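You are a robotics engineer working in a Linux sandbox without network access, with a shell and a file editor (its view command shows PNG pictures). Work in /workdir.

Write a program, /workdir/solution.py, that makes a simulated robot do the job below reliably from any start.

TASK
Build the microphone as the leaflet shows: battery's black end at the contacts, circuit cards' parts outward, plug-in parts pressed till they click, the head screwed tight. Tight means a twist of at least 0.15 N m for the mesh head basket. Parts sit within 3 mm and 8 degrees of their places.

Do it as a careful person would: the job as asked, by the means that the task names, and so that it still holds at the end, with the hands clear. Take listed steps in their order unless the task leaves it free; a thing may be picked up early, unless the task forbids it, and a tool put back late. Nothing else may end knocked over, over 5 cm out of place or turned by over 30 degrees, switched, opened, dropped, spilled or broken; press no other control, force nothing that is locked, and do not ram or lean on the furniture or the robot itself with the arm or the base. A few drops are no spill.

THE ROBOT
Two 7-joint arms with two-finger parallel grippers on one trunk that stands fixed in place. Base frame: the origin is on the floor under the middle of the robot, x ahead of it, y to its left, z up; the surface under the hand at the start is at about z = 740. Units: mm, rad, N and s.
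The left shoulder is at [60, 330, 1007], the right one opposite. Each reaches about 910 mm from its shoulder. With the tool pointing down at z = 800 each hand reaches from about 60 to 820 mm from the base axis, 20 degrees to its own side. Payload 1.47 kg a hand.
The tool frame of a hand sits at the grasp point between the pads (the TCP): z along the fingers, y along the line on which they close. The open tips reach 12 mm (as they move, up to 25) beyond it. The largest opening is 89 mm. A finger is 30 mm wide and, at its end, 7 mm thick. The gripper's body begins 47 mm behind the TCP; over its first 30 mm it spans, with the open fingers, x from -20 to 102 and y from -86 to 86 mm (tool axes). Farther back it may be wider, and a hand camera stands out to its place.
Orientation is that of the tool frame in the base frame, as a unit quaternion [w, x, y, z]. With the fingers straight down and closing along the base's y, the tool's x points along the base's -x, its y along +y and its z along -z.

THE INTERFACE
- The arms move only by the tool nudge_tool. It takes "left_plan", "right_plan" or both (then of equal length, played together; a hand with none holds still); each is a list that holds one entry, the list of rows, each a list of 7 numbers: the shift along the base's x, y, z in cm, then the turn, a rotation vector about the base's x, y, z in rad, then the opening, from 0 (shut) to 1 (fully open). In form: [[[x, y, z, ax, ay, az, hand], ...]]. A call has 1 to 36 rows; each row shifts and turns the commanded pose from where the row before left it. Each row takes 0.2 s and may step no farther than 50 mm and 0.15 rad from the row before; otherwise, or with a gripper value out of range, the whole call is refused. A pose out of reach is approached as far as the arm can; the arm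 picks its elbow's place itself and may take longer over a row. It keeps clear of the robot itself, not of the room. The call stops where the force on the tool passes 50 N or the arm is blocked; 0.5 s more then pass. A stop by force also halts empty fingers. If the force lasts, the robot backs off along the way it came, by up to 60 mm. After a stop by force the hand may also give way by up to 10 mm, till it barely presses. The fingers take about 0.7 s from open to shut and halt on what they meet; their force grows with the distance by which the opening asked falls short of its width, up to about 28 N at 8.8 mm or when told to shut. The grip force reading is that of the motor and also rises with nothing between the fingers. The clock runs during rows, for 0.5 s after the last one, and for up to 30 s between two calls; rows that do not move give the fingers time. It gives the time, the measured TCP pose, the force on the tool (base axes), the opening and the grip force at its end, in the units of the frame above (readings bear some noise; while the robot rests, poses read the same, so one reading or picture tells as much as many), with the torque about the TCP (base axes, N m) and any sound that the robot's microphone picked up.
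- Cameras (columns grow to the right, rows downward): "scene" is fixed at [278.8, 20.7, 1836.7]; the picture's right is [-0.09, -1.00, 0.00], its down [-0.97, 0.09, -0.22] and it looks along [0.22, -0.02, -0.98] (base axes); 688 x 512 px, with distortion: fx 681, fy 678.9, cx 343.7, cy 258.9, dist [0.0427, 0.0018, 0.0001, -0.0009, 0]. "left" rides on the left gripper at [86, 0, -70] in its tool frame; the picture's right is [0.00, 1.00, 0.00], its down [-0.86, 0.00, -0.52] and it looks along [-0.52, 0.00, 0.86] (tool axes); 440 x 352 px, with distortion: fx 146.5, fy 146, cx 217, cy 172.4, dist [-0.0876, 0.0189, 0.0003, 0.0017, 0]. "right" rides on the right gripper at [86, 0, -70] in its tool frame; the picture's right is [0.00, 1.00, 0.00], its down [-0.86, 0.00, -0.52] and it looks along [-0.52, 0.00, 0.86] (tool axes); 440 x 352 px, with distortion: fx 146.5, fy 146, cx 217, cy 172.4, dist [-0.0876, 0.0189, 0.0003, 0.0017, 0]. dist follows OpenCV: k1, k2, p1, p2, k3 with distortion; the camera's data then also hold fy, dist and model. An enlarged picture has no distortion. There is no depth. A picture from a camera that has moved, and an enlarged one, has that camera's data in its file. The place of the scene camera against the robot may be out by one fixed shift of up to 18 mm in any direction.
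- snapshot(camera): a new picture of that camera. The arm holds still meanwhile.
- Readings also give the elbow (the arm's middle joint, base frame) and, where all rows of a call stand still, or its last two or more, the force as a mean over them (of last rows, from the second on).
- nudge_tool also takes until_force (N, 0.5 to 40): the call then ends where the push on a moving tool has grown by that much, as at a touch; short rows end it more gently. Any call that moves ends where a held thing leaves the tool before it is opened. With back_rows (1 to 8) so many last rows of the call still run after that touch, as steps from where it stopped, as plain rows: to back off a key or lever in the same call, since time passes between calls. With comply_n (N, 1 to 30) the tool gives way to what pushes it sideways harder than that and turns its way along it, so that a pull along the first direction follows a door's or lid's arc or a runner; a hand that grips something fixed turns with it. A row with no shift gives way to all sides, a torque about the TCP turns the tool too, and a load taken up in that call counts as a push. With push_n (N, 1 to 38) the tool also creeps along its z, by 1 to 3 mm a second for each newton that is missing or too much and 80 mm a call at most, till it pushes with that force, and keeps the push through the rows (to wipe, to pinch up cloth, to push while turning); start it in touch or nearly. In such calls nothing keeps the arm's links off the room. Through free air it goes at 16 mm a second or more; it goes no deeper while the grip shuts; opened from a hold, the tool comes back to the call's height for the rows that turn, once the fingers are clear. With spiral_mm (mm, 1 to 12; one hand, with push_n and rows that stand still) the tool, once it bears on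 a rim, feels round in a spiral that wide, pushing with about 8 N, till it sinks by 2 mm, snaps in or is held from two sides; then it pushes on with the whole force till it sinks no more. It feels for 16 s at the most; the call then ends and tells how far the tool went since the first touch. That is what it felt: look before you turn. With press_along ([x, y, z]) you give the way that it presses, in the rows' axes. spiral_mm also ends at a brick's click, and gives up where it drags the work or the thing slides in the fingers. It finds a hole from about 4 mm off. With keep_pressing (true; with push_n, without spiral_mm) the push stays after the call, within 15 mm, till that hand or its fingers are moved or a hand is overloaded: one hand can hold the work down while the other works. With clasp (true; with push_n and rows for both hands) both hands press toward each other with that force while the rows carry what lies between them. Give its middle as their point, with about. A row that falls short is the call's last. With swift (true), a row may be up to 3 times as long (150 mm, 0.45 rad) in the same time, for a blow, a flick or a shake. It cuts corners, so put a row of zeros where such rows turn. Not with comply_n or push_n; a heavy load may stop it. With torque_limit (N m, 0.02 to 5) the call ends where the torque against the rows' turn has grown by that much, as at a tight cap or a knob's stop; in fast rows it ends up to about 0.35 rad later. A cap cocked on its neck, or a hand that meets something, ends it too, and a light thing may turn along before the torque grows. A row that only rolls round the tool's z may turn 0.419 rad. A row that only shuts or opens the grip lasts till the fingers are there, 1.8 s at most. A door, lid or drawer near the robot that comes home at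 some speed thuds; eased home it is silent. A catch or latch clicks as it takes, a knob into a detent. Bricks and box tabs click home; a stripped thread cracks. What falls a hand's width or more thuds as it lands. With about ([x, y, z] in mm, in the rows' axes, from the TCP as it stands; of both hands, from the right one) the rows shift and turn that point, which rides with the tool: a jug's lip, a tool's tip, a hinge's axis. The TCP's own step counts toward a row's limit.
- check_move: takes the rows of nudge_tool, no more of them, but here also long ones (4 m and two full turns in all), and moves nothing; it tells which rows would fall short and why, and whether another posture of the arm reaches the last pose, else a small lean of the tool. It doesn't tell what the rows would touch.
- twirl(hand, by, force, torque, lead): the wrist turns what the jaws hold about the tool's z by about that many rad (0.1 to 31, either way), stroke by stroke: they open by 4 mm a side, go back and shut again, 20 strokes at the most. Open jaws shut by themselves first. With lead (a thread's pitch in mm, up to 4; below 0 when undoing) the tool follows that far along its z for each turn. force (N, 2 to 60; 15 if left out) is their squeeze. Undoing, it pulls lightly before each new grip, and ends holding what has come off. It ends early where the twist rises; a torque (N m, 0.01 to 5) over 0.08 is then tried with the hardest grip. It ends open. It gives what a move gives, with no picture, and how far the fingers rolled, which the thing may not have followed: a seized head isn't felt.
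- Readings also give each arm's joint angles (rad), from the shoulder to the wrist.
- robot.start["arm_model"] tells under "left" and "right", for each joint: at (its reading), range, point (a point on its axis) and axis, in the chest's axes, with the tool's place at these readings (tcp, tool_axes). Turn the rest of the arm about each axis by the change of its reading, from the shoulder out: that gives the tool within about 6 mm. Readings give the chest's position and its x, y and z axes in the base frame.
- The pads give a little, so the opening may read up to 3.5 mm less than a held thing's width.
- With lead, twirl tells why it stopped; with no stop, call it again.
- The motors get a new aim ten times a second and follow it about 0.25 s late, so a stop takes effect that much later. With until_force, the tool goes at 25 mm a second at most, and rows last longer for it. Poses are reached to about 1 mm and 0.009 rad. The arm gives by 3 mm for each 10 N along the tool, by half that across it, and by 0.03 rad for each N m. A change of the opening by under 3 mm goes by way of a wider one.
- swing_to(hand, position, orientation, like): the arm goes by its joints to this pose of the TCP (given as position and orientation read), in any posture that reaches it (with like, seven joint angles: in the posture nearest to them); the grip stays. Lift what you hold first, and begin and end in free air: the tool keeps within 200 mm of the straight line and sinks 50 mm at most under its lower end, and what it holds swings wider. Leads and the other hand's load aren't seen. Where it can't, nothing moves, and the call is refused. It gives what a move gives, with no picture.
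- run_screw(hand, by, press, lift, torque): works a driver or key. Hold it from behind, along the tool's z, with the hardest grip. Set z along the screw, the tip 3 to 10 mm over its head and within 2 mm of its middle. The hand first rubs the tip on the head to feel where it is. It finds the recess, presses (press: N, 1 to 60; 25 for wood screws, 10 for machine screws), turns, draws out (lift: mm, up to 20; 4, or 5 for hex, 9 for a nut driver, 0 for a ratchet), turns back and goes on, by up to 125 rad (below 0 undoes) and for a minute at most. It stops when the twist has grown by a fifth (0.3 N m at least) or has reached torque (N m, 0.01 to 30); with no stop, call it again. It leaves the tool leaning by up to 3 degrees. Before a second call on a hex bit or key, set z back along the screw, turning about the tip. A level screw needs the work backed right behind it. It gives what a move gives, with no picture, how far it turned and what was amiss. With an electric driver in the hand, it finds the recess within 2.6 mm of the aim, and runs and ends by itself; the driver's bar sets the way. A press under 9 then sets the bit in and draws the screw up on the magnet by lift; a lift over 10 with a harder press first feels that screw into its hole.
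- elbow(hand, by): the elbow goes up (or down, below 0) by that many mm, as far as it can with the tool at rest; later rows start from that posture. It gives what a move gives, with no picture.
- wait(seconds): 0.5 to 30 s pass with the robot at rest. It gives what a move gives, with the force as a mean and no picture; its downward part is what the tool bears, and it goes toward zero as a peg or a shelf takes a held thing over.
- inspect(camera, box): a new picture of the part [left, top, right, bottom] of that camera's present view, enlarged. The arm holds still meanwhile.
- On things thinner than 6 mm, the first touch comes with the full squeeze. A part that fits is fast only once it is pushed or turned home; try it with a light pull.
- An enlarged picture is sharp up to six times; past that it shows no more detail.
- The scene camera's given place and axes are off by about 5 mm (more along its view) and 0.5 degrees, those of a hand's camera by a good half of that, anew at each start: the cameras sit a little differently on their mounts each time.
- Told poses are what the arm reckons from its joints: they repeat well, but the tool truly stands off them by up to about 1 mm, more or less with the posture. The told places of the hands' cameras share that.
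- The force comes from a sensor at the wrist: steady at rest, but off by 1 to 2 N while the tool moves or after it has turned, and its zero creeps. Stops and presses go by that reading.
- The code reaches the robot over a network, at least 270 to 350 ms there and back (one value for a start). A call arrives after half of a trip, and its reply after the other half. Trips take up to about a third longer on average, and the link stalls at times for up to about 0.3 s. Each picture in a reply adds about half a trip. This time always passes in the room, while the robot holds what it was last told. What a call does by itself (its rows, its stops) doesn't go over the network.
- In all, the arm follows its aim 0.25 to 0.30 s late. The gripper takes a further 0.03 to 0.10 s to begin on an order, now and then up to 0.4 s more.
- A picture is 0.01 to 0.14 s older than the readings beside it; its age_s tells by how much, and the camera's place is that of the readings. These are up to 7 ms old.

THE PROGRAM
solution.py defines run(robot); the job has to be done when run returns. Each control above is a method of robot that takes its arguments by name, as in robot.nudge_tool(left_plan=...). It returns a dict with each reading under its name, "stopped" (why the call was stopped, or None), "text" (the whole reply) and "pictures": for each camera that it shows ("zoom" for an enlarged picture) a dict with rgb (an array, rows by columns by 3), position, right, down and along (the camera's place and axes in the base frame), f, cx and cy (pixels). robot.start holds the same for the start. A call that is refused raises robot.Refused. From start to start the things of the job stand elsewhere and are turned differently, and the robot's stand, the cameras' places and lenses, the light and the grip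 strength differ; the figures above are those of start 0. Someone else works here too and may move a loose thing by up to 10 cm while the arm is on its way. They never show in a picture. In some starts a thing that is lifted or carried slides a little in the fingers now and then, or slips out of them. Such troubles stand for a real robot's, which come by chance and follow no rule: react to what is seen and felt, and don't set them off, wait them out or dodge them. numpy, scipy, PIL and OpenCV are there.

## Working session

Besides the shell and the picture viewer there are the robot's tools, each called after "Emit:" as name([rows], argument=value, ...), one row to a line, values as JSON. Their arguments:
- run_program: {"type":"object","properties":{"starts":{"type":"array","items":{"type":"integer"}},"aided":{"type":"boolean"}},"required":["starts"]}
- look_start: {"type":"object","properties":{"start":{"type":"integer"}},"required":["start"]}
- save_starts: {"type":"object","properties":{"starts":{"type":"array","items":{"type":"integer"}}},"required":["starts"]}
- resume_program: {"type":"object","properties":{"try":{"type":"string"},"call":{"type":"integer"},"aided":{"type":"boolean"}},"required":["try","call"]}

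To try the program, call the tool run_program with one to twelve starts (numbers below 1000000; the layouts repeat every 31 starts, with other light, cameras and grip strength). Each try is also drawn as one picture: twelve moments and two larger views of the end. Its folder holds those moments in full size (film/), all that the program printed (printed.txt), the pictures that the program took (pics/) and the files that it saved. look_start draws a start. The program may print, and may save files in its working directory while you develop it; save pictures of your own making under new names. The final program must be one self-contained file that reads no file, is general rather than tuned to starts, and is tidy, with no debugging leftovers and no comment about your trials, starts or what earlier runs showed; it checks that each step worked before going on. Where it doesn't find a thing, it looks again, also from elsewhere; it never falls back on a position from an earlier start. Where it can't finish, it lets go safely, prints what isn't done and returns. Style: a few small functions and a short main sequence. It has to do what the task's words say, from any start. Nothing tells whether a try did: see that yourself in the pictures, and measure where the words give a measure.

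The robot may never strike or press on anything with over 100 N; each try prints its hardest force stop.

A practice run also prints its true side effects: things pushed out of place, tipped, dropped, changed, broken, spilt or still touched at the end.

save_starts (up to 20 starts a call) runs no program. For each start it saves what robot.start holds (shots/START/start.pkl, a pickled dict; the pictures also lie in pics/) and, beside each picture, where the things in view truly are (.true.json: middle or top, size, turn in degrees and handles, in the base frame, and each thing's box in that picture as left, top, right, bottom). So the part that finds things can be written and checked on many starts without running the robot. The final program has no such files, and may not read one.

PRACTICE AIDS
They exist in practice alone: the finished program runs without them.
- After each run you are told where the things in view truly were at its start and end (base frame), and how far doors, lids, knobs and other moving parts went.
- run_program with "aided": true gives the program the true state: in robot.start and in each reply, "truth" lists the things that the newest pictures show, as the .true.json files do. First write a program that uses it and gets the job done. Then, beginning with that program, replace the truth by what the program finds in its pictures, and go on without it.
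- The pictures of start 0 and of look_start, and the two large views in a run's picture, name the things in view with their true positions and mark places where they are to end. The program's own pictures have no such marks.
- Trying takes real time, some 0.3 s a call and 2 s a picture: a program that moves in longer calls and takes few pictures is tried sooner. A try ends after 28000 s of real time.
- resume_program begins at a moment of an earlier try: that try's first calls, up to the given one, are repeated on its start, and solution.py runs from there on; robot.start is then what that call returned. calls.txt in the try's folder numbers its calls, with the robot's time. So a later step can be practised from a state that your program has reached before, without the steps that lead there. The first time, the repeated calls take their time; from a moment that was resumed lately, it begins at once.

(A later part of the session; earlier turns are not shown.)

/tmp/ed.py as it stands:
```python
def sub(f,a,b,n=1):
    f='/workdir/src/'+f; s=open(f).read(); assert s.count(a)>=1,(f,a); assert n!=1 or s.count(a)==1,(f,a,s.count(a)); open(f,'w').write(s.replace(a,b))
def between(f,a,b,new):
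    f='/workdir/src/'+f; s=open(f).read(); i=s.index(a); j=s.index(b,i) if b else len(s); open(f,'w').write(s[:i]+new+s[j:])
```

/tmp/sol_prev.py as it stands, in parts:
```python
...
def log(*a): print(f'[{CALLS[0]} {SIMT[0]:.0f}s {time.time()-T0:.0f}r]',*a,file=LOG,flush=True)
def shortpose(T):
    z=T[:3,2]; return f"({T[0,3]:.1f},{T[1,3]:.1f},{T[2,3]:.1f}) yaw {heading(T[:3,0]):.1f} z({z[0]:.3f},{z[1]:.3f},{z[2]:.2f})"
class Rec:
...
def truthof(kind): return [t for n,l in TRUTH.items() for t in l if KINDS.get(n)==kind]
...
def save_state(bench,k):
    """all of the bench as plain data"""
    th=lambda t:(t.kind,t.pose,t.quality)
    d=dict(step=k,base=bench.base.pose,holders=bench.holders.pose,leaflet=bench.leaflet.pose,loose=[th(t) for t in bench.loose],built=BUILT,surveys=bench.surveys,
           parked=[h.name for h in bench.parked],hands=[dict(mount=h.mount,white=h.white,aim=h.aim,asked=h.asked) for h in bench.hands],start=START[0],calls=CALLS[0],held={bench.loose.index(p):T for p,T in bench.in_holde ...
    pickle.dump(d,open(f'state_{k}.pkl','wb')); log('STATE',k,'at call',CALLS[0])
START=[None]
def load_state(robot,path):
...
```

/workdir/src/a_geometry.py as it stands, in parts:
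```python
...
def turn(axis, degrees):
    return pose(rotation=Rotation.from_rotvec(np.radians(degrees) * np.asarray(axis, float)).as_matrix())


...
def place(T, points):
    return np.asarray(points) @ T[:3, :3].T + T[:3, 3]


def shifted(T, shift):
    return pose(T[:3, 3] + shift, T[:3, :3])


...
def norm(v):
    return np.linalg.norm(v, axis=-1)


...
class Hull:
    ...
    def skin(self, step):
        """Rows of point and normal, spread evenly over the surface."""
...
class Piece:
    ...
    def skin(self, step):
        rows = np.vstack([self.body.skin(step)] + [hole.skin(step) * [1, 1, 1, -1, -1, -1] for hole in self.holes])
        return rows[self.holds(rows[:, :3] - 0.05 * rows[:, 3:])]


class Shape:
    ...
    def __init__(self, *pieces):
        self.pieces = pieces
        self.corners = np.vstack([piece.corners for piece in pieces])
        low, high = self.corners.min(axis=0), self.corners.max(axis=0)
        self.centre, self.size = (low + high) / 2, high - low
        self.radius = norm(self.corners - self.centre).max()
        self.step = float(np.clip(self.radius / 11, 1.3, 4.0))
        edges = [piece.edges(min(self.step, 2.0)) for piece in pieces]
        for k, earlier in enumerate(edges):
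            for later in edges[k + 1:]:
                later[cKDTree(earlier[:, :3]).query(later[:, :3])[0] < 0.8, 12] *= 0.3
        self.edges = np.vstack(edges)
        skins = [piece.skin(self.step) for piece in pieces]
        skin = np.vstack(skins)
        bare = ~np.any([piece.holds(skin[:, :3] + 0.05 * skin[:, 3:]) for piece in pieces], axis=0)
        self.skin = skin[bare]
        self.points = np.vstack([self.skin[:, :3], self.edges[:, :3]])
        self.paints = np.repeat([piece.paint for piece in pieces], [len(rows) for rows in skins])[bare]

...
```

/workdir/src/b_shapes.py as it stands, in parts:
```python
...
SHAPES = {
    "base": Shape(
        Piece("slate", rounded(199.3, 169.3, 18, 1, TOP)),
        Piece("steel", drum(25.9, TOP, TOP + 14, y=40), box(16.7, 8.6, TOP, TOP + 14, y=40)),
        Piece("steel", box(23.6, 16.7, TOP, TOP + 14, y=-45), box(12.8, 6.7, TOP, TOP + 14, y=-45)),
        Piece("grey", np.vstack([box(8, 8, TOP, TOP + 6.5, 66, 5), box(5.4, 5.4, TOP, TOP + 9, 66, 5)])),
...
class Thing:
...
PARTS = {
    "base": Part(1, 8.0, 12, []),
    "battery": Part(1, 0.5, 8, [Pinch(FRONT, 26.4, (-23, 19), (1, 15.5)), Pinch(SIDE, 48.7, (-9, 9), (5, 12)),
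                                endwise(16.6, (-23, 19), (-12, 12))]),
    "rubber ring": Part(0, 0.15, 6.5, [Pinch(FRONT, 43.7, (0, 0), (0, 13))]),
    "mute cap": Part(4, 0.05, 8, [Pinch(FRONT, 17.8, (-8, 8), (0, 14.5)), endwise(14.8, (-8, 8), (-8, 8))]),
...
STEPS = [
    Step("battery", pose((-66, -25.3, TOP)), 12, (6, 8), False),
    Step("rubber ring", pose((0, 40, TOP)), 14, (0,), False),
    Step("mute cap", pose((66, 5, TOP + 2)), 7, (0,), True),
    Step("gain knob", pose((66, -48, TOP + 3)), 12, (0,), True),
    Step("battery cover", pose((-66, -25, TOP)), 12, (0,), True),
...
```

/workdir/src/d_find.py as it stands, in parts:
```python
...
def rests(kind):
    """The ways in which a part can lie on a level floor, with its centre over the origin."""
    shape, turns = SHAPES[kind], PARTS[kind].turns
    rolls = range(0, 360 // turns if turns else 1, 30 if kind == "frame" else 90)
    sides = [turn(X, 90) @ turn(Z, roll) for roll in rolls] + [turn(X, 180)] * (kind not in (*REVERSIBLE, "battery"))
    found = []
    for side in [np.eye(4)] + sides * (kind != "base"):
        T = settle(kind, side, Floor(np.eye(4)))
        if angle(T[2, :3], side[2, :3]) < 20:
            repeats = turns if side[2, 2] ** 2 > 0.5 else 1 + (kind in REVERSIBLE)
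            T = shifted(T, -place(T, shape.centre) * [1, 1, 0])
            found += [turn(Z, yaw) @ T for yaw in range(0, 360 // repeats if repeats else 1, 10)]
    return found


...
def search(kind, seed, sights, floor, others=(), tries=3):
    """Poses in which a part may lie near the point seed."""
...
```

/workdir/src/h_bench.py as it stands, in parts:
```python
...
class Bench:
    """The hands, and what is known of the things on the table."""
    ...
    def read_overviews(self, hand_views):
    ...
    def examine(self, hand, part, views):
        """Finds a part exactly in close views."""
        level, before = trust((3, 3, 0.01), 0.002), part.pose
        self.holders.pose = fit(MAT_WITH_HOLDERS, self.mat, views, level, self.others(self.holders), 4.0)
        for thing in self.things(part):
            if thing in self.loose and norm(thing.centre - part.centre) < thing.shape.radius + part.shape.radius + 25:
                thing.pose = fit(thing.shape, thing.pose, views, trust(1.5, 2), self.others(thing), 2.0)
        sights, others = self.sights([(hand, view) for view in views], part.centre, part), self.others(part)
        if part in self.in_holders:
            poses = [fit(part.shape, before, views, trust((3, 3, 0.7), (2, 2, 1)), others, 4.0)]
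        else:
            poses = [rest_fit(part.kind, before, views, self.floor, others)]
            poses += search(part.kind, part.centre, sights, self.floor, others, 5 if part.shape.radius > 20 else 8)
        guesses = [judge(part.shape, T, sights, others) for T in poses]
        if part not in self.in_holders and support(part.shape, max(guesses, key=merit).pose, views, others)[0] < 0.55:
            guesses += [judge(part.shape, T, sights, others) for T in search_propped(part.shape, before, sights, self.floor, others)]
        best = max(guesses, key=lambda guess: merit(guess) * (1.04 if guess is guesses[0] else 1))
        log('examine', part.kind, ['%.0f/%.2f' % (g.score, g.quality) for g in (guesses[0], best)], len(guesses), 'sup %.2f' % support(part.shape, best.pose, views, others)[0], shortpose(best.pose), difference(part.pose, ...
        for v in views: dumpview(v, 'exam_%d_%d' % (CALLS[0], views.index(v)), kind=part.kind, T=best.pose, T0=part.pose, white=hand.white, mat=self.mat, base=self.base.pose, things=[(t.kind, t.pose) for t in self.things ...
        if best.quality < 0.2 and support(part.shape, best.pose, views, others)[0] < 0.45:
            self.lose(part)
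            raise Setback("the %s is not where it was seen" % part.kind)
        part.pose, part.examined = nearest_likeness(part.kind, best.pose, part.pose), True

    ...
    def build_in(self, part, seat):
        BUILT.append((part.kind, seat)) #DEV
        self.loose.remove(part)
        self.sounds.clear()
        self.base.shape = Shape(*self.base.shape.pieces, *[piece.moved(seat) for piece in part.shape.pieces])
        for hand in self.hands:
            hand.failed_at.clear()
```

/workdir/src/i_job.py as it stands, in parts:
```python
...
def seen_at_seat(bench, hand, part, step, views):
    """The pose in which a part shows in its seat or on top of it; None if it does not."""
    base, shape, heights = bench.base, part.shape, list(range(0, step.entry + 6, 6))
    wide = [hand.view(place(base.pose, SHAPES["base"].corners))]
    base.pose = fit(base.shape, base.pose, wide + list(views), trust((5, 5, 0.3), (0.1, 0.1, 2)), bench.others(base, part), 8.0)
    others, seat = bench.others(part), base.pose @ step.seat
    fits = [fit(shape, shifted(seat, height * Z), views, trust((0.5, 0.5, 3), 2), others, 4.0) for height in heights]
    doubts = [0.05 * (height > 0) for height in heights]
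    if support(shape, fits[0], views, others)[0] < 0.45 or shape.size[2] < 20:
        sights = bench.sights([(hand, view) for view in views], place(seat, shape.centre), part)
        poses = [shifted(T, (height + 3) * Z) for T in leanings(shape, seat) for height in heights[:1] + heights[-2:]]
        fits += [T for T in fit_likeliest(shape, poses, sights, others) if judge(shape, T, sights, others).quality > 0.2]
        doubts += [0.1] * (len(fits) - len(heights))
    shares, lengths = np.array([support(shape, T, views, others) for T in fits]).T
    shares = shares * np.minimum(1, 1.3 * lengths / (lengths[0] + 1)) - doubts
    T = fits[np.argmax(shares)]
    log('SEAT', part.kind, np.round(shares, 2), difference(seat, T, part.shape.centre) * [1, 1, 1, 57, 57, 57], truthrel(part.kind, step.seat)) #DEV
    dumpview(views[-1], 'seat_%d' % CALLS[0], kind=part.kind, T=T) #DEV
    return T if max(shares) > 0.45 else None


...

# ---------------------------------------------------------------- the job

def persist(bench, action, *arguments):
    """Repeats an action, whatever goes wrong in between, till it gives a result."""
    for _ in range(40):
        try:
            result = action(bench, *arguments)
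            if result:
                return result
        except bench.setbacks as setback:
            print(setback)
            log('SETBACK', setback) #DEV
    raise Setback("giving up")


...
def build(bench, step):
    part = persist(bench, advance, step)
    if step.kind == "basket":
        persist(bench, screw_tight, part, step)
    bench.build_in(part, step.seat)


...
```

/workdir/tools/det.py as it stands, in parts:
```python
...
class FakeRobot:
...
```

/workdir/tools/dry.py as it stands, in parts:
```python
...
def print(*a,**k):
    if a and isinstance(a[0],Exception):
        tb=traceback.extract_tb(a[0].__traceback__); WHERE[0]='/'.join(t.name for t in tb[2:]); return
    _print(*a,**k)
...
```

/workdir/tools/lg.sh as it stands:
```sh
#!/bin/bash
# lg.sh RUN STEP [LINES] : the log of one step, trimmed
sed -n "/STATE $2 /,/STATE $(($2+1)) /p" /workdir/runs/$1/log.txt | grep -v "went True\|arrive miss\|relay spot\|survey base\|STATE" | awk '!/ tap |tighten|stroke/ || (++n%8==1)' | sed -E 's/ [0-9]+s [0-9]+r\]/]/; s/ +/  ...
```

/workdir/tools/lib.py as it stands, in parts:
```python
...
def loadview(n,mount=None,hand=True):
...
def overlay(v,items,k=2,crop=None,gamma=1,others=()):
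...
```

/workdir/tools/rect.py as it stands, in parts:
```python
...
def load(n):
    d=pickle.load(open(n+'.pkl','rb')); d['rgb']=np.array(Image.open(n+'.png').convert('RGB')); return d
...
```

```bash
cd /workdir; cat > /tmp/e6.py <<'EOF'
exec(open('/tmp/ed.py').read())
sub('i_job.py','doubts = [0.05 * (height > 0) for height in heights]','doubts = [0.04 * (height > 0) + 0.0015 * height for height in heights]')
sub('d_find.py','''    """The ways in which a part can lie on a level floor, with its centre over the origin."""''','''    """The ways in which a part can lie on a level floor, with its bulk over the origin."""''')
sub('d_find.py','''            T = shifted(T, -place(T, shape.centre) * [1, 1, 0])
            found += [turn(Z, yaw) @ T for yaw in range(0, 360 // repeats if repeats else 1, 10)]''','''            T = shifted(T, -place(T, shape.bulk) * [1, 1, 0])
            found += [turn(Z, yaw) @ T for yaw in range(0, 360 // repeats if repeats else 1, 5 if shape.size[2] > 150 else 10)]''')
sub('a_geometry.py','''        self.skin = skin[bare]
''','''        self.skin, self.bulk = skin[bare], skin[bare, :3].mean(axis=0)
''')
sub('h_bench.py','poses += search(part.kind, part.centre, sights,','poses += search(part.kind, place(before, part.shape.bulk), sights,')
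EOF
python3 /tmp/e6.py; cat > tools/refind.py <<'EOF'
__name__='x'
import sys; args=sys.argv[1:]; sys.argv=['x']
exec(open('/workdir/tools/det.py').read())
# refind.py RUN KIND CALL... : a survey again for one kind, from the dumped overviews ending at these calls
run,kind='runs/'+args[0],args[1]; ims=[]
for call in map(int,args[2:]):
    sts=sorted([pickle.load(open(s,'rb')) for s in glob.glob(run+'/state_*.pkl')],key=lambda s:s['calls']); st=[s for s in sts if s['calls']<=call][-1]
    b=Bench(FakeRobot(0)); b.base.pose,b.holders.pose,b.leaflet.pose=st['base'],st['holders'],st['leaflet']; b.loose=[]; b.in_holders={}
    for k,seat in st['built']: t=Thing(k); b.loose.append(t); b.build_in(t,seat)
    b.loose=[Thing(kind)]; hv=[]
    for h,e in zip(b.hands,st['hands']):
        h.white=e['white']; fs=sorted(glob.glob(f'{run}/over_{h.name}_*.pkl'),key=lambda f:int(f.split('_')[-1][:-4]))
        hv.append((h,loadview([f for f in fs if int(f.split('_')[-1][:-4])<=call][-1][:-4])))
    TRUTH.clear(); TRUTH.update(max((v.d for h,v in hv),key=lambda d:len(d['truth']))['truth']); out=[]; log=lambda *x:out.append(x); t0=time.time()
    b.read_overviews(hv); p=b.loose[0]; print(call,*out[-1],shortpose(p.pose) if p.pose is not None else '',[(t['centre'],t['tilt']) for t in truthof(kind)],'%.0fs'%(time.time()-t0),flush=True)
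    if p.pose is not None:
        v=min((v for h,v in hv),key=lambda v:norm(v.eye-p.centre)); ims.append(cv2.resize(overlay(v,[(p.shape,p.pose)],2,(p.centre,170),.65),(500,500),interpolation=cv2.INTER_AREA))
ims=ims[:6]
while len(ims)%3: ims.append(ims[0]*0)
cv2.imwrite('view/a.png',np.vstack([np.hstack(ims[i:i+3]) for i in range(0,len(ims),3)])[...,::-1])
EOF
export OMP_NUM_THREADS=1 OPENBLAS_NUM_THREADS=1; python3 -c "
exec(open('/workdir/tools/lib.py').read())
for k in PARTS: print(k,SHAPES[k].centre,SHAPES[k].bulk,end='; ')"; echo; python3 tools/refind.py 029_start18 'pop filter' 1467 1523 1583 1659 1710; python3 tools/refind.py 029_start7 'pop filter' 1293 1366 1420 1482 1546 1610
```

```text
base [ 0.  0. 20.] [-1.87 -0.98 14.11]; battery [ 0.   -0.05  8.45] [-0.08 -1.36  8.38]; rubber ring [0.  0.  6.5] [ 0.02 -0.07  6.49]; mute cap [0.   0.   7.35] [-0.01 -0.01  7.17]; gain knob [0.   0.   8.85] [-0.   -0.02  8.4 ]; battery cover [ 0.    0.   10.65] [-0.03 -0.05 13.31]; frame [ 0.  0. 56.] [-0.05  0.17 50.75]; card [ 0.   -2.77 31.  ] [ 0.15 -0.57 30.84]; tube [ 0.  0. 36.] [-0.03  0.1  35.74]; deck [0.  0.  9.4] [ 0.09 -0.03  7.  ]; saddle [ 0.    0.   12.45] [ 0.03 -0.01 15.25]; capsule [ 0.    0.   19.98] [ 0.03 -0.06 22.31]; brass ring [0.   0.   3.95] [-0.36 -0.29  3.89]; basket [ 0.    0.   36.35] [ 0.06  0.13 35.26]; pop filter [ 0.    0.   98.92] [  0.02   0.01 130.13]; 
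1467 survey pop filter 0.47 (423.0,-29.1,766.8) yaw 157.8 z(0.877,-0.348,0.33) [([510.0, -63.0, 801.0], 71)] 11s
1523 survey pop filter 0.00 NONE  [([517.0, -70.0, 785.0], 80)] 19s
1583 survey pop filter 0.75 (404.5,50.9,758.1) yaw 21.7 z(0.351,-0.934,0.06) [([438.0, -41.0, 765.0], 87)] 19s
1293 survey pop filter 0.72 (636.5,-49.0,781.1) yaw -153.3 z(-0.442,0.886,-0.14) [([592.0, 39.0, 768.0], 98)] 11s
1366 survey pop filter 0.58 (630.8,-51.0,781.0) yaw -155.5 z(-0.406,0.904,-0.14) [([592.0, 39.0, 768.0], 98)] 11s
1420 survey pop filter 0.73 (635.3,-49.3,781.2) yaw -153.3 z(-0.436,0.889,-0.14) [([592.0, 39.0, 768.0], 98)] 11s
1482 survey pop filter 0.74 (634.8,-49.4,779.5) yaw -153.7 z(-0.436,0.892,-0.12) [([592.0, 39.0, 768.0], 98)] 10s
1546 survey pop filter 0.71 (636.1,-49.4,781.2) yaw -153.2 z(-0.443,0.886,-0.14) [([592.0, 39.0, 768.0], 98)] 9s
1610 survey pop filter 0.76 (635.4,-48.9,781.1) yaw -153.6 z(-0.437,0.889,-0.14) [([592.0, 39.0, 768.0], 98)] 9sTraceback (most recent call last):
  File "/workdir/tools/refind.py", line 15, in <module>
    b.read_overviews(hv); p=b.loose[0]; print(call,*out[-1],shortpose(p.pose) if p.pose is not None else '',[(t['centre'],t['tilt']) for t in truthof(kind)],'%.0fs'%(time.time()-t0),flush=True)
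    ~~~~~~~~~~~~~~~~^^^^
  File "<string>", line 1769, in read_overviews
  File "<string>", line 1699, in find_base
x.Setback: the desk base is not to be seen
```

```bash
cd /workdir; cat > /tmp/e7.py <<'EOF'
exec(open('/tmp/ed.py').read())
sub('i_job.py','    for _ in range(40):\n','    for _ in range(TRIES):\n')
sub('i_job.py','''# ---------------------------------------------------------------- the job

''','''# ---------------------------------------------------------------- the job

TRIES = 40  # for each step of the leaflet


''')
EOF
python3 /tmp/e7.py; echo "RESUME=None; UPTO=15; PRESS=False; TRIES=18" > dev/exp2.py; head -c 1500 tools/dry.py; ./build.sh dev/exp2.py; python3 -m pyflakes solution.py 2>&1 | head
```

```text
__name__='x'
exec(open('/workdir/tools/planall.py').read().replace("'planall' in sys.argv[0]","0"))
V=int(os.environ.get('V',0)); OUT=[]
def log(*a):
    if V: print(*a)
    if a and a[0]=='=====': OUT.append(f"{a[1][:7] if a[1]!='battery cover' else 'cover'}:{a[2][0]}{float(a[3]):.0f}")
    if a and a[0] in('===== relay','===== hand over','===== put away'): OUT.append(a[0][6:].upper()+(str(a[1]) if 'hand' in a[0] else ''))
    if a and a[0]=='SETBACK': OUT.append(f'**{a[1]} @{WHERE[0]}**')
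WHERE=['']
_print=print
def print(*a,**k):
    if a and isinstance(a[0],Exception):
        tb=traceback.extract_tb(a[0].__traceback__); WHERE[0]='/'.join(t.name for t in tb[2:]); return
    _print(*a,**k)
def glide(s,poses,**o):
    for T in poses:
        (q,),(ok,)=s.arm.solve([T],s.joints); s.joints=q
    s.pose=s.aim=poses[-1]; s.opening=max(s.asked,s.width if s.load else 0); s.stopped=''; CALLS[0]+=1
    if s.load: s.load.pose=s.pose@s.grasp
    if not ok: OUT.append('(unreached)')
    return True
Hand.glide=glide; Hand.view=lambda *a,**k:None
def swing(s,goal): s.pose=s.aim=goal; s.joints=s.arm.solve([goal])[0][0]
Hand.swing=swing
def examine(b,hand,part,views): part.examined=True
Bench.examine=examine; Bench.refit_base=lambda *a:0; Bench.read_overviews=lambda *a:0
overview=lambda h:0
check_hold=lambda h:0; fit=lambda s,T,*a,**k:T; support=lambda *a:0
def close_on(hand,part,goal,width): hand.line(goal,6); hand.asked=0; hand.opening=width
def feel_home(bench,hand,step,drop): hand.lin
python3.13: No module named pyflakes
```

Emit:
run_program(starts=[19,20,21,22,23,24])

```text
start 19: the program ran to its end; ended at 1889 s after 1133 calls; force stops 0; side effects: none; picture: runs/030_start19/film.png
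truly, at the start (base frame, mm): microphone desk base middle [696.0, 10.0, 768.0], turned -163.0 degrees; rubber damping ring middle [442.0, 29.0, 747.0], turned 63.0 degrees; preamp circuit card middle [740.0, 306.0, 780.0], turned -89.0 degrees; preamp circuit card middle [740.0, 381.0, 780.0], turned -89.0 degrees; microphone body tube middle [520.0, 149.0, 785.0], turned -78.0 degrees; brass trim ring middle [649.0, -140.0, 765.0], turned -89.0 degrees; nine volt battery middle [493.0, 267.0, 758.0], turned 175.0 degrees; microphone frame middle [599.0, 428.0, 805.0], turned 81.0 degrees; capsule deck middle [679.0, 489.0, 755.0], turned 169.0 degrees; capsule saddle middle [589.0, 182.0, 761.0], turned -115.0 degrees; microphone capsule middle [634.0, 301.0, 754.0], turned -118.0 degrees; mesh head basket middle [644.0, -273.0, 785.0], turned -22.0 degrees; battery cover middle [513.0, 443.0, 760.0], turned -138.0 degrees; gain knob middle [531.0, -95.0, 758.0], turned 63.0 degrees; mute button cap middle [785.0, -295.0, 756.0], turned 162.0 degrees; pop filter middle [710.0, -275.0, 850.0], turned -89.0 degrees
truly, at the end (base frame, mm): microphone desk base middle [696.0, 10.0, 768.0], turned -164.0 degrees; rubber damping ring middle [707.0, -28.0, 780.0], turned 79.0 degrees; preamp circuit card middle [710.0, -35.0, 844.0], turned 16.0 degrees; preamp circuit card middle [706.0, -21.0, 844.0], turned -164.0 degrees; microphone body tube middle [708.0, -28.0, 843.0], turned -168.0 degrees; brass trim ring middle [707.0, -28.0, 887.0], turned -119.0 degrees; nine volt battery middle [753.0, 53.0, 782.0], turned -164.0 degrees; microphone frame middle [708.0, -28.0, 831.0], turned 16.0 degrees; capsule deck middle [708.0, -28.0, 889.0], turned 17.0 degrees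; capsule saddle middle [708.0, -28.0, 898.0], turned -163.0 degrees; microphone capsule middle [708.0, -28.0, 923.0], turned 17.0 degrees; mesh head basket middle [708.0, -28.0, 928.0], turned -2.0 degrees; battery cover middle [753.0, 53.0, 784.0], turned -164.0 degrees; gain knob middle [619.0, 37.0, 785.0], turned -158.0 degrees; mute button cap middle [634.0, -13.0, 783.0], turned 106.0 degrees; pop filter middle [684.0, 53.0, 874.0], turned -162.0 degrees
the capsule does not go in
The microphone is built.

start 20: the program ran to its end; ended at 1231 s after 657 calls; force stops 0; side effects: none; picture: runs/030_start20/film.png
truly, at the start (base frame, mm): microphone desk base middle [594.0, -124.0, 768.0], turned -58.0 degrees; rubber damping ring middle [343.0, 0.0, 747.0], turned -155.0 degrees; preamp circuit card middle [631.0, 150.0, 780.0], turned -90.0 degrees; preamp circuit card middle [631.0, 225.0, 780.0], turned -90.0 degrees; microphone body tube middle [413.0, -96.0, 785.0], turned 38.0 degrees; brass trim ring middle [535.0, -295.0, 765.0], turned -90.0 degrees; nine volt battery middle [349.0, 120.0, 754.0], turned -108.0 degrees; microphone frame middle [565.0, 156.0, 805.0], turned 160.0 degrees; capsule deck middle [573.0, 326.0, 756.0], turned -69.0 degrees; capsule saddle middle [738.0, 104.0, 746.0], turned 118.0 degrees; microphone capsule middle [483.0, 182.0, 754.0], turned 65.0 degrees; mesh head basket middle [421.0, -199.0, 785.0], turned 92.0 degrees; battery cover middle [487.0, 309.0, 760.0], turned 105.0 degrees; gain knob middle [426.0, 14.0, 758.0], turned 132.0 degrees; mute button cap middle [546.0, -397.0, 756.0], turned -18.0 degrees; pop filter middle [595.0, -430.0, 850.0], turned -90.0 degrees
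truly, at the end (base frame, mm): microphone desk base middle [595.0, -123.0, 768.0], turned -58.0 degrees; rubber damping ring middle [630.0, -102.0, 780.0], turned 118.0 degrees; preamp circuit card middle [623.0, -106.0, 844.0], turned -58.0 degrees; preamp circuit card middle [635.0, -98.0, 844.0], turned 122.0 degrees; microphone body tube middle [630.0, -102.0, 843.0], turned -138.0 degrees; brass trim ring middle [629.0, -102.0, 887.0], turned -58.0 degrees; nine volt battery middle [538.0, -81.0, 782.0], turned -58.0 degrees; microphone frame middle [629.0, -102.0, 831.0], turned 122.0 degrees; capsule deck middle [629.0, -102.0, 889.0], turned 122.0 degrees; capsule saddle middle [629.0, -102.0, 898.0], turned 123.0 degrees; microphone capsule middle [629.0, -102.0, 923.0], turned 122.0 degrees; mesh head basket middle [629.0, -102.0, 928.0], turned 6.0 degrees; battery cover middle [539.0, -81.0, 784.0], turned 122.0 degrees; gain knob middle [589.0, -205.0, 785.0], turned 75.0 degrees; mute button cap middle [634.0, -177.0, 783.0], turned -59.0 degrees; pop filter middle [557.0, -147.0, 874.0], turned -58.0 degrees
The microphone is built.

start 21: the program ran to its end; ended at 1684 s after 818 calls; force stops 0; side effects: none; picture: runs/030_start21/film.png
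truly, at the start (base frame, mm): microphone desk base middle [650.0, -110.0, 768.0], turned -90.0 degrees; rubber damping ring middle [593.0, 84.0, 756.0], turned -39.0 degrees; preamp circuit card middle [731.0, 150.0, 780.0], turned -90.0 degrees; preamp circuit card middle [731.0, 225.0, 780.0], turned -90.0 degrees; microphone body tube middle [698.0, 337.0, 780.0], turned 128.0 degrees; brass trim ring middle [635.0, -295.0, 765.0], turned -90.0 degrees; nine volt battery middle [458.0, 132.0, 756.0], turned 64.0 degrees; microphone frame middle [790.0, -190.0, 805.0], turned -177.0 degrees; capsule deck middle [801.0, 8.0, 757.0], turned 173.0 degrees; capsule saddle middle [604.0, 347.0, 753.0], turned -5.0 degrees; microphone capsule middle [571.0, 149.0, 754.0], turned 75.0 degrees; mesh head basket middle [529.0, -377.0, 785.0], turned 91.0 degrees; battery cover middle [500.0, -214.0, 760.0], turned 159.0 degrees; gain knob middle [608.0, -352.0, 758.0], turned -49.0 degrees; mute button cap middle [650.0, -240.0, 756.0], turned -141.0 degrees; pop filter middle [695.0, -430.0, 850.0], turned -90.0 degrees
truly, at the end (base frame, mm): microphone desk base middle [650.0, -111.0, 768.0], turned -90.0 degrees; rubber damping ring middle [690.0, -111.0, 780.0], turned 133.0 degrees; preamp circuit card middle [683.0, -111.0, 844.0], turned -90.0 degrees; preamp circuit card middle [509.0, 88.0, 753.0], turned -151.0 degrees; microphone body tube middle [698.0, 337.0, 780.0], turned 129.0 degrees; brass trim ring middle [635.0, -296.0, 765.0], turned -90.0 degrees; nine volt battery middle [626.0, -45.0, 782.0], turned -90.0 degrees; microphone frame middle [690.0, -111.0, 831.0], turned -90.0 degrees; capsule deck middle [805.0, 8.0, 756.0], turned 172.0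 degrees; capsule saddle middle [604.0, 347.0, 753.0], turned -5.0 degrees; microphone capsule middle [571.0, 148.0, 754.0], turned 75.0 degrees; mesh head basket middle [529.0, -378.0, 785.0], turned 91.0 degrees; battery cover middle [625.0, -45.0, 784.0], turned 90.0 degrees; gain knob middle [602.0, -177.0, 785.0], turned -138.0 degrees; mute button cap middle [655.0, -177.0, 783.0], turned 90.0 degrees; pop filter middle [695.0, -431.0, 850.0], turned -90.0 degrees
the card does not go in
the card does not go in
the card does not go in
the card does not go in
the card does not go in
the card does not go in
the card does not go in
the card does not go in
the card does not go in
the card does not go in
the card does not go in
the card does not go in
Not done: card, tube, deck, saddle, capsule, brass ring, basket, pop filter

start 22: the program ran to its end; ended at 1242 s after 655 calls; force stops 0; side effects: none; picture: runs/030_start22/film.png
truly, at the start (base frame, mm): microphone desk base middle [566.0, 19.0, 768.0], turned 102.0 degrees; rubber damping ring middle [390.0, 63.0, 747.0], turned -164.0 degrees; preamp circuit card middle [681.0, 250.0, 780.0], turned -90.0 degrees; preamp circuit card middle [681.0, 325.0, 780.0], turned -90.0 degrees; microphone body tube middle [794.0, 378.0, 764.0], turned 82.0 degrees; brass trim ring middle [585.0, -195.0, 765.0], turned -90.0 degrees; nine volt battery middle [383.0, 214.0, 749.0], turned -172.0 degrees; microphone frame middle [731.0, 30.0, 805.0], turned -154.0 degrees; capsule deck middle [743.0, 171.0, 758.0], turned -136.0 degrees; capsule saddle middle [603.0, 433.0, 753.0], turned 18.0 degrees; microphone capsule middle [753.0, 316.0, 750.0], turned 142.0 degrees; mesh head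 basket middle [742.0, -69.0, 785.0], turned -92.0 degrees; battery cover middle [507.0, 425.0, 758.0], turned 41.0 degrees; gain knob middle [744.0, -193.0, 758.0], turned -85.0 degrees; mute button cap middle [587.0, -292.0, 756.0], turned 54.0 degrees; pop filter middle [645.0, -330.0, 850.0], turned -90.0 degrees
truly, at the end (base frame, mm): microphone desk base middle [566.0, 19.0, 768.0], turned 102.0 degrees; rubber damping ring middle [528.0, 11.0, 780.0], turned 72.0 degrees; preamp circuit card middle [535.0, 12.0, 844.0], turned 102.0 degrees; preamp circuit card middle [520.0, 9.0, 844.0], turned -78.0 degrees; microphone body tube middle [527.0, 11.0, 843.0], turned -13.0 degrees; brass trim ring middle [527.0, 11.0, 887.0], turned -109.0 degrees; nine volt battery middle [605.0, -40.0, 782.0], turned 102.0 degrees; microphone frame middle [527.0, 11.0, 831.0], turned -78.0 degrees; capsule deck middle [527.0, 11.0, 889.0], turned -78.0 degrees; capsule saddle middle [527.0, 11.0, 898.0], turned -77.0 degrees; microphone capsule middle [527.0, 11.0, 923.0], turned -78.0 degrees; mesh head basket middle [527.0, 11.0, 928.0], turned 59.0 degrees; battery cover middle [605.0, -40.0, 784.0], turned 102.0 degrees; gain knob middle [599.0, 94.0, 785.0], turned 122.0 degrees; mute button cap middle [548.0, 83.0, 783.0], turned 102.0 degrees; pop filter middle [610.0, 29.0, 874.0], turned -79.0 degrees
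The microphone is built.

start 23: the program ran to its end; ended at 1609 s after 812 calls; force stops 0; side effects: none; picture: runs/030_start23/film.png
truly, at the start (base frame, mm): microphone desk base middle [651.0, -143.0, 768.0], turned -87.0 degrees; rubber damping ring middle [452.0, -201.0, 752.0], turned -143.0 degrees; preamp circuit card middle [731.0, 150.0, 780.0], turned -90.0 degrees; preamp circuit card middle [731.0, 225.0, 780.0], turned -90.0 degrees; microphone body tube middle [572.0, 130.0, 785.0], turned 87.0 degrees; brass trim ring middle [635.0, -295.0, 765.0], turned -90.0 degrees; nine volt battery middle [467.0, 37.0, 758.0], turned 136.0 degrees; microphone frame middle [829.0, 228.0, 796.0], turned 75.0 degrees; capsule deck middle [516.0, 295.0, 758.0], turned 110.0 degrees; capsule saddle middle [475.0, 149.0, 761.0], turned 119.0 degrees; microphone capsule middle [777.0, 124.0, 754.0], turned 52.0 degrees; mesh head basket middle [540.0, -344.0, 785.0], turned -105.0 degrees; battery cover middle [610.0, 329.0, 757.0], turned 67.0 degrees; gain knob middle [549.0, 50.0, 758.0], turned -130.0 degrees; mute button cap middle [526.0, -104.0, 756.0], turned 159.0 degrees; pop filter middle [695.0, -430.0, 850.0], turned -90.0 degrees
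truly, at the end (base frame, mm): microphone desk base middle [652.0, -143.0, 768.0], turned -88.0 degrees; rubber damping ring middle [692.0, -142.0, 780.0], turned 176.0 degrees; preamp circuit card middle [685.0, -143.0, 844.0], turned -89.0 degrees; preamp circuit card middle [699.0, -142.0, 844.0], turned 92.0 degrees; microphone body tube middle [692.0, -142.0, 843.0], turned -1.0 degrees; brass trim ring middle [692.0, -143.0, 887.0], turned -72.0 degrees; nine volt battery middle [624.0, -78.0, 782.0], turned -88.0 degrees; microphone frame middle [692.0, -142.0, 831.0], turned 92.0 degrees; capsule deck middle [692.0, -142.0, 889.0], turned 92.0 degrees; capsule saddle middle [692.0, -142.0, 898.0], turned -88.0 degrees; microphone capsule middle [692.0, -142.0, 923.0], turned 92.0 degrees; mesh head basket middle [692.0, -142.0, 928.0], turned -56.0 degrees; battery cover middle [625.0, -78.0, 784.0], turned -88.0 degrees; gain knob middle [606.0, -211.0, 785.0], turned 144.0 degrees; mute button cap middle [659.0, -209.0, 783.0], turned -178.0 degrees; pop filter middle [607.0, -145.0, 874.0], turned -92.0 degrees
the mute cap is not where it was seen
the brass ring slipped out of the fingers
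The microphone is built.

start 24: the program ran to its end; ended at 1539 s after 804 calls; force stops 0; side effects: none; picture: runs/030_start24/film.png
truly, at the start (base frame, mm): microphone desk base middle [630.0, -171.0, 768.0], turned 117.0 degrees; rubber damping ring middle [411.0, -8.0, 756.0], turned -116.0 degrees; preamp circuit card middle [669.0, 93.0, 780.0], turned -90.0 degrees; preamp circuit card middle [669.0, 168.0, 780.0], turned -90.0 degrees; microphone body tube middle [557.0, 310.0, 776.0], turned -40.0 degrees; brass trim ring middle [572.0, -352.0, 765.0], turned -90.0 degrees; nine volt battery middle [415.0, 68.0, 758.0], turned 142.0 degrees; microphone frame middle [591.0, 150.0, 805.0], turned -33.0 degrees; capsule deck middle [736.0, 196.0, 758.0], turned 65.0 degrees; capsule saddle middle [474.0, 191.0, 761.0], turned 123.0 degrees; microphone capsule middle [413.0, 197.0, 754.0], turned -54.0 degrees; mesh head basket middle [574.0, -520.0, 785.0], turned -6.0 degrees; battery cover middle [453.0, -217.0, 760.0], turned -37.0 degrees; gain knob middle [434.0, -426.0, 758.0], turned -16.0 degrees; mute button cap middle [669.0, -447.0, 756.0], turned 146.0 degrees; pop filter middle [632.0, -487.0, 850.0], turned -90.0 degrees
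truly, at the end (base frame, mm): microphone desk base middle [627.0, -172.0, 768.0], turned 117.0 degrees; rubber damping ring middle [591.0, -190.0, 780.0], turned 54.0 degrees; preamp circuit card middle [599.0, -187.0, 844.0], turned 116.0 degrees; preamp circuit card middle [509.0, 15.0, 753.0], turned 115.0 degrees; microphone body tube middle [557.0, 310.0, 776.0], turned -40.0 degrees; brass trim ring middle [573.0, -352.0, 765.0], turned -90.0 degrees; nine volt battery middle [680.0, -218.0, 782.0], turned 117.0 degrees; microphone frame middle [592.0, -190.0, 831.0], turned -63.0 degrees; capsule deck middle [737.0, 196.0, 758.0], turned 65.0 degrees; capsule saddle middle [474.0, 191.0, 761.0], turned 123.0 degrees; microphone capsule middle [413.0, 197.0, 754.0], turned -54.0 degrees; mesh head basket middle [575.0, -520.0, 785.0], turned -6.0 degrees; battery cover middle [680.0, -219.0, 784.0], turned -63.0 degrees; gain knob middle [640.0, -91.0, 785.0], turned 134.0 degrees; mute button cap middle [593.0, -115.0, 783.0], turned -154.0 degrees; pop filter middle [633.0, -487.0, 850.0], turned -90.0 degrees
the card does not go in
the card does not go in
the card does not go in
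the fingers did not get round the card
the fingers did not close on the card
the fingers did not get round the card
the right hand did not get to its place: stopped in row 2 (right hand): the force on the tool changed by as much as was asked; the commanded pose now lies on the row's line, as far along as the tool got
the right hand did not get to its place: stopped in row 2 (right hand): the force on the tool changed by as much as was asked; the commanded pose now lies on the row's line, as far along as the tool got
the right hand did not get to its place: stopped in row 2 (right hand): the force on the tool changed by as much as was asked; the commanded pose now lies on the row's line, as far along as the tool got
the card slipped out of the fingers
Not done: card, tube, deck, saddle, capsule, brass ring, basket, pop filter
```

```bash
cd /workdir; W=200 tools/lg.sh 030_start21 7 48; echo ======; W=200 tools/lg.sh 030_start24 7 60
```

```text
======
```

```bash
cd /workdir; ls runs/030_start21 | head -30; ls runs/030_start21 | wc -l; head -c 600 runs/030_start21/log.txt; tail -5 solution.py; grep -n "^def run" solution.py; wc -l solution.py dev/rec.py
```

```text
calib_0.jpg
calib_0.pkl
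calls.txt
exam_0_0.jpg
exam_0_0.pkl
exam_0_1.jpg
exam_0_1.pkl
film
film.png
hold_0.jpg
hold_0.pkl
log.txt
over_0.jpg
over_0.pkl
over_left_0.jpg
over_left_0.pkl
over_right_0.jpg
over_right_0.pkl
pics
printed.txt
seat_0.jpg
seat_0.pkl
site_0_0.jpg
site_0_0.pkl
site_0_1.jpg
site_0_1.pkl
solution.py
touch_0.jpg
touch_0.pkl
trace.txt
30
[0 0s 56r] base found 0.8316624010005852 (647.1,-108.5,748.0) yaw -89.7 z(0.000,-0.001,1.00)
[0 0s 61r]    went True [-0.31 -0.64 -0.54  2.03 -0.31  1.68  0.34] 
[0 0s 63r]    went True [ 0.26  0.55  0.08  1.51 -0.08  0.9  -1.44] 
[0 0s 66r]    went True [ 0.42  0.46 -0.21  1.74  0.15  0.69 -0.09] 
[0 0s 70r]    went True [ 0.52  0.59 -0.48  1.5   0.36  0.93  1.29] 
[0 0s 71r] calib left holders 4 (630.4,-110.6,748.9) yaw -90.1 z(0.002,-0.001,1.00) [-2.74  1.79  1.82  0.12 -0.18 -0.11]
[0 0s 73r]    went True [-0.04 -0.77 -0.66  2.02 -0.45  1.75  0.5 ] 
[0 0s 76r]    went True [ 0.53  0.5  -0.    now=robot.wait(seconds=0.5)
    for h,e in zip(b.hands,d['hands']): h.__dict__.update(e); h.note(now)
    b.stale=False
    return b,d['step']
RESUME=None; UPTO=15; PRESS=False; TRIES=18
2456:def run(robot):
  2541 solution.py
    74 dev/rec.py
  2615 total
```

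```bash
cd /workdir; cat > dev/exp2.py <<'EOF'
def run(robot):
    robot=Rec(robot); done=0; bench=None
    try:
        if RESUME: bench,first=load_state(robot,RESUME)
        else:
            START[0]={k:v for k,v in robot.start.items() if k!='truth'}; bench,first=Bench(robot),0
            persist(bench,prepare)
        for k,step in list(enumerate(STEPS))[first:UPTO]:
            save_state(bench,k); build(bench,step); done=k+1
    except Exception as e: log(traceback.format_exc()[-1500:]); print('FAILED',repr(e)[:200])
    try: persist(bench,withdraw)
    except Exception as e: log(traceback.format_exc()[-1500:]); print('WITHDRAW FAILED',repr(e)[:200])
    print('done',done,'calls',CALLS[0],'sim',SIMT[0],'real',round(time.time()-T0),'cpu',round(time.process_time()))
RESUME=None; UPTO=15; TRIES=18
EOF
show(){ awk '/===== card/{n++} n>=2' runs/$1/log.txt | grep -v "went True\|arrive miss\|relay spot\|survey base" | awk '!/ tap / || (++m%6==1)' | sed -E 's/^\[0 0s //; s/ +/ /g' | cut -c1-170 | head -$2; }; show 030_start21 42; echo =======; show 030_start24 62
```

```text
748r] ===== card left 5.9 2 [19.54 0. 50.03] lean 20 slope 20 22
757r] examine card ['1301/0.51', '1301/0.51'] 1 sup 0.84 (735.8,224.3,749.1) yaw -90.2 z(-0.047,-0.008,1.00) [-0.31 0.17 -0.37 0.41 -0.7 -0.14]
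759r] at part [ 0.34 -0.21 -0.47] [-0.1 -0.4 0.2]
764r] hold 0.86 0.86 0.86 2.1 [ 0.39 -0.03 0.21 0.02 0.59 0.09]
768r] ===== hand over ['2.0 slope 20', '2.0 slope 40']
785r] hand over [ 0.22 0.07 -0.03 0. 0. -0. ] (0.730997163229146, 194.67611861439406)
791r] at part [-0.58 0.5 -0.49] [0.2 0. 0. ]
799r] hold 0.73 0.74 0.81 2.1 [-0.26 -0.02 -0.06 -0.35 -0.36 0.28]
807r] hold 0.69 0.72 0.74 2.1 [-0.01 0.07 -0. 0. 0. -0.08]
808r] refit base [0.67 0.66] [ 0.51 0.84 1.04 -0.06 0. -0.19] [-0.24 0.03 -0.11] (650.4,-109.9,749.3) yaw -90.2 z(-0.001,0.001,1.00)
816r] tap 1 height 1.6 [0.57 0.69] [0. 0.1 0.5]
833r] tap 7 height 1.3 [-0.44 0.09] [0.2 0.2 0.5]
852r] tap 13 height 1.4 [-0.91 -0.51] [-0.2 0.1 0.6]
872r] tap 19 height 1.9 [ 1.27 -1.59] [-0.1 0.1 0.7]
891r] tap 25 height 1.3 [-0.11 0.59] [0.2 0. 0.7]
894r] touch: left 33.3 of 32.0 [0.2 0.1 0.4]
917r] push 10 {'spiral_mm': 3} [-0.5 -0.2 6.8]
917r] pushed: left 31.5 [] [-0.5 -0.2 6.8] [ 0.94 2.09 65.53 0.35 -0.53 -0.64]
921r] SETBACK the card does not go in
927r] hold 0.65 0.72 0.79 2.1 [ 2.34 -0.05 0.22 0.3 4.32 0.08]
927r] refit base [0.61 0.69] [ 0.52 -1.31 0.65 -0.16 -0.09 -0.07] [-0.47 -0.61 -0.18] (650.4,-111.8,749.8) yaw -90.1 z(-0.002,0.004,1.00)
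950r] tap 6 height -1.6 [-0.05 -0.76] [0.1 0.1 1. ]
972r] tap 12 height -1.8 [-0.25 0.15] [0.1 0.2 0.7]
992r] tap 18 height -1.8 [-1.14 -0.3 ] [0.1 0.1 0.8]
1013r] tap 24 height -1.8 [ 0.66 -1.33] [0. 0.4 0.7]
1019r] touch: left 30.2 of 32.0 [0.2 0.3 0.7]
1046r] push 10 {'spiral_mm': 3} [-0.9 -1.9 9.3]
1046r] pushed: left 28.3 [] [-0.9 -1.9 9.3] [ 0.6 -0.5 62.33 -0.26 -0.63 0.51]
1050r] SETBACK the card does not go in
1058r] hold 0.69 0.80 0.80 2.1 [-0.62 0.04 -1.34 -0.06 1.26 -0.04]
1058r] refit base [0.67 0.69] [ 0.07 1.18 -0.41 -0.02 0. -0.26] [-0.42 -0.22 -0.12] (650.1,-110.9,749.2) yaw -90.2 z(-0.001,0.004,1.00)
1083r] tap 5 height -1.4 [-0.97 0.64] [0. 0.1 0.7]
1109r] tap 11 height -1.2 [ 0.33 -1.52] [0. 0.1 0.6]
1134r] tap 17 height -1.5 [1.75 0.52] [0. 0.1 0.7]
1153r] tap 23 height -1.4 [-0.69 0.64] [0.2 0. 0.7]
1163r] touch: left 30.6 of 32.0 [0.1 0.3 0.8]
1191r] push 10 {'spiral_mm': 3} [-0.7 -2.5 8.6]
1191r] pushed: left 29.2 [] [-0.7 -2.5 8.6] [ 0.5 0.66 63.24 0.3 -0.34 0.1 ]
1196r] SETBACK the card does not go in
1199r] ===== hand over ['2.0 slope 45', '2.0 slope 40']
1208r] hand over [-0.02 -0.33 0.92 -0. -0. 0. ] (0.7735838158231871, 259.645868028353)
1215r] at part [ 0. -0.8 -0.16] [-0.1 0.1 -0.1]
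=======
892r] ===== card left 1.5 2 [ 5.85 -0. 54.99] lean 30 slope 30 22
907r] examine card ['194/0.11', '194/0.11'] 1 sup 0.52 (671.9,177.5,749.3) yaw -91.0 z(-0.037,0.001,1.00) [-2.07 3.29 -0.27 -0.01 -0.42 0.26]
910r] at part [ 0.15 -0.37 0.22] [-0.3 0.1 0.1]
915r] hold hidden 2.1
923r] hold hidden 2.1
923r] refit base [0.53 0.55] [-1.68 1.28 2.35 -0.41 -0.02 -0.04] [-0.28 0.12 0.66] (628.3,-172.3,746.2) yaw 116.8 z(-0.005,0.004,1.00)
931r] tap 1 height 3.2 [-0.82 0.19] [ 0.1 -0.2 0.5]
950r] tap 7 height 3.0 [-0.39 0.97] [ 0.3 -0.2 0.5]
972r] tap 13 height 3.2 [-2.32 -0.75] [ 0.2 -0.1 0.6]
994r] tap 19 height 3.1 [-0.59 -0.23] [ 0.1 -0.1 0.8]
1016r] tap 25 height 3.1 [0.44 2.04] [-0.2 -0.1 0.6]
1018r] touch: left 47.2 of 44.0 [-0.4 0. 0.8]
1045r] push 10 {'spiral_mm': 3} [ 1.3 -0.4 6.9]
1045r] pushed: left 45.5 [] [ 1.3 -0.4 6.9] [-3.18 -2.64 67.51 -1.06 -0.84 1.94]
1051r] SETBACK the card does not go in
1058r] hold hidden 2.1
1059r] refit base [0.61 0.68] [-0.57 0.19 1.85 0.06 0.37 0.36] [-0.17 0. 0.06] (627.6,-172.1,748.1) yaw 117.1 z(0.001,0.003,1.00)
1087r] tap 6 height -0.2 [-0.7 0.15] [ 0.3 -0.2 0.4]
1111r] tap 12 height -0.2 [-1.07 0.34] [ 0.1 -0.2 0.8]
1134r] tap 18 height -0.4 [-2.49 0.81] [-0.1 -0.2 0.7]
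1154r] tap 24 height -0.3 [-0.09 -0.22] [-0.1 -0.1 0.6]
1159r] touch: left 44.0 of 44.0 [-0.1 0.2 0.2]
1188r] push 10 {'spiral_mm': 3} [-0.3 -2.1 8. ]
1188r] pushed: left 42.7 [] [-0.3 -2.1 8. ] [-0.69 0.94 64.69 -0.97 -0.1 -0.55]
1193r] SETBACK the card does not go in
1201r] hold hidden 2.1
1201r] refit base [0.64 0.69] [-0.06 -0.02 0.52 0.03 0.04 0.05] [-0.16 0.02 0.03] (627.4,-172.1,748.6) yaw 117.1 z(0.001,0.002,1.00)
1220r] tap 5 height -1.6 [-0.31 -0.43] [ 0.1 -0.3 0.6]
1239r] tap 11 height -1.3 [ 0.52 -2.1 ] [ 0.1 -0.1 0.4]
1259r] tap 17 height -1.4 [1.13 0.58] [ 0.1 -0.2 0.7]
1278r] tap 23 height -1.5 [-0.38 0.93] [-0.2 0. 0.5]
1287r] touch: left 42.4 of 44.0 [-0.1 -0.3 0.8]
1312r] push 10 {'spiral_mm': 3} [-0.8 -1.7 8.7]
1312r] pushed: left 41.6 [] [-0.8 -1.7 8.7] [ 1.04 1.36 63.55 -0.84 -0.72 -0.97]
1318r] SETBACK the card does not go in
1323r] ===== hand over ['2.0 slope 30', '16.1 slope 75']
1336r] hand over [ 0.25 0.89 -1.14 0. -0. -0. ] (0.22255018744928637, 312.87102118997063)
1342r] at part [-1.56 2.49 1.38] [-3.5 1.1 1.1]
1343r] SETBACK the fingers did not get round the card
1354r] ===== hand over ['2.0 slope 30', '16.1 slope 75']
1359r] cramped route 13.903757531508013
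1368r] hand over [ 0.51 0.77 -1.43 -0. -0. -0. ] (0.22776711404380215, 312.9399769413867)
1372r] at part [-1.35 1.61 0.79] [-4.5 1.6 0.9]
1376r] SETBACK the fingers did not close on the card
1389r] ===== hand over ['2.0 slope 30', '16.1 slope 75']
1405r] hand over [ 0.04 0.51 -1.1 -0. -0. -0. ] (0.23281202928668432, 287.3943048642674)
1411r] at part [-2.59 2.78 1.04] [-4.2 0. 1.5]
1413r] SETBACK the fingers did not get round the card
1420r] ===== put away card
1479r] survey card 0.55 tube 0.49 deck 0.48 saddle 0.63 capsule 0.64 basket 0.20
1488r] ===== card left 4.8 27.8 [ 0. -4. 29.] lean 90 slope 2 47.8
1508r] examine card ['2596/0.51', '2596/0.51'] 6 sup 0.69 (453.5,-3.3,755.3) yaw 116.2 z(0.897,0.442,-0.00) [-5.67 -0.42 0.18 0.05 -0.1 0.06]
1513r] at part [-0.23 -0.14 -0.38] [-0.1 0. 0.1]
1517r] hold 0.59 0.61 0.82 28.1 [ 0.7 -0.28 -0.82 4.59 0.67 -0.37]
1523r] ===== hand over ['27.8 slope 91', '2.0 slope 15']
1537r] hand over [ 0.55 1.29 0.19 -0. 0. -0.01] (0.6698725530879424, 122.65562323069156)
1541r] at part [ 0.05 0.21 -0.54] [-0.2 0.1 0.2]
1547r] hold 0.70 0.75 0.77 2.1 [-0.39 0.23 -0.15 0.01 -0.45 0.22]
1554r] hold 0.66 0.76 0.78 2.1 [-0.01 0.18 -5.53 -0.19 2.97 0.09]
1554r] refit base [0.59 0.59] [-0.9 2.91 -4.73 -0. 0.17 -0.17] [-0.12 0.03 -0.89] (626.4,-169.2,743.0) yaw 116.8 z(0.004,0.002,1.00)
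1558r] SETBACK the right hand did not get to its place: stopped in row 2 (right hand): the force on the tool changed by as much as was asked; the commanded pose now lies 
1565r] hold 0.76 0.80 0.80 2.1 [ 0.05 0.02 -0.08 0.02 0.19 0.03]
```

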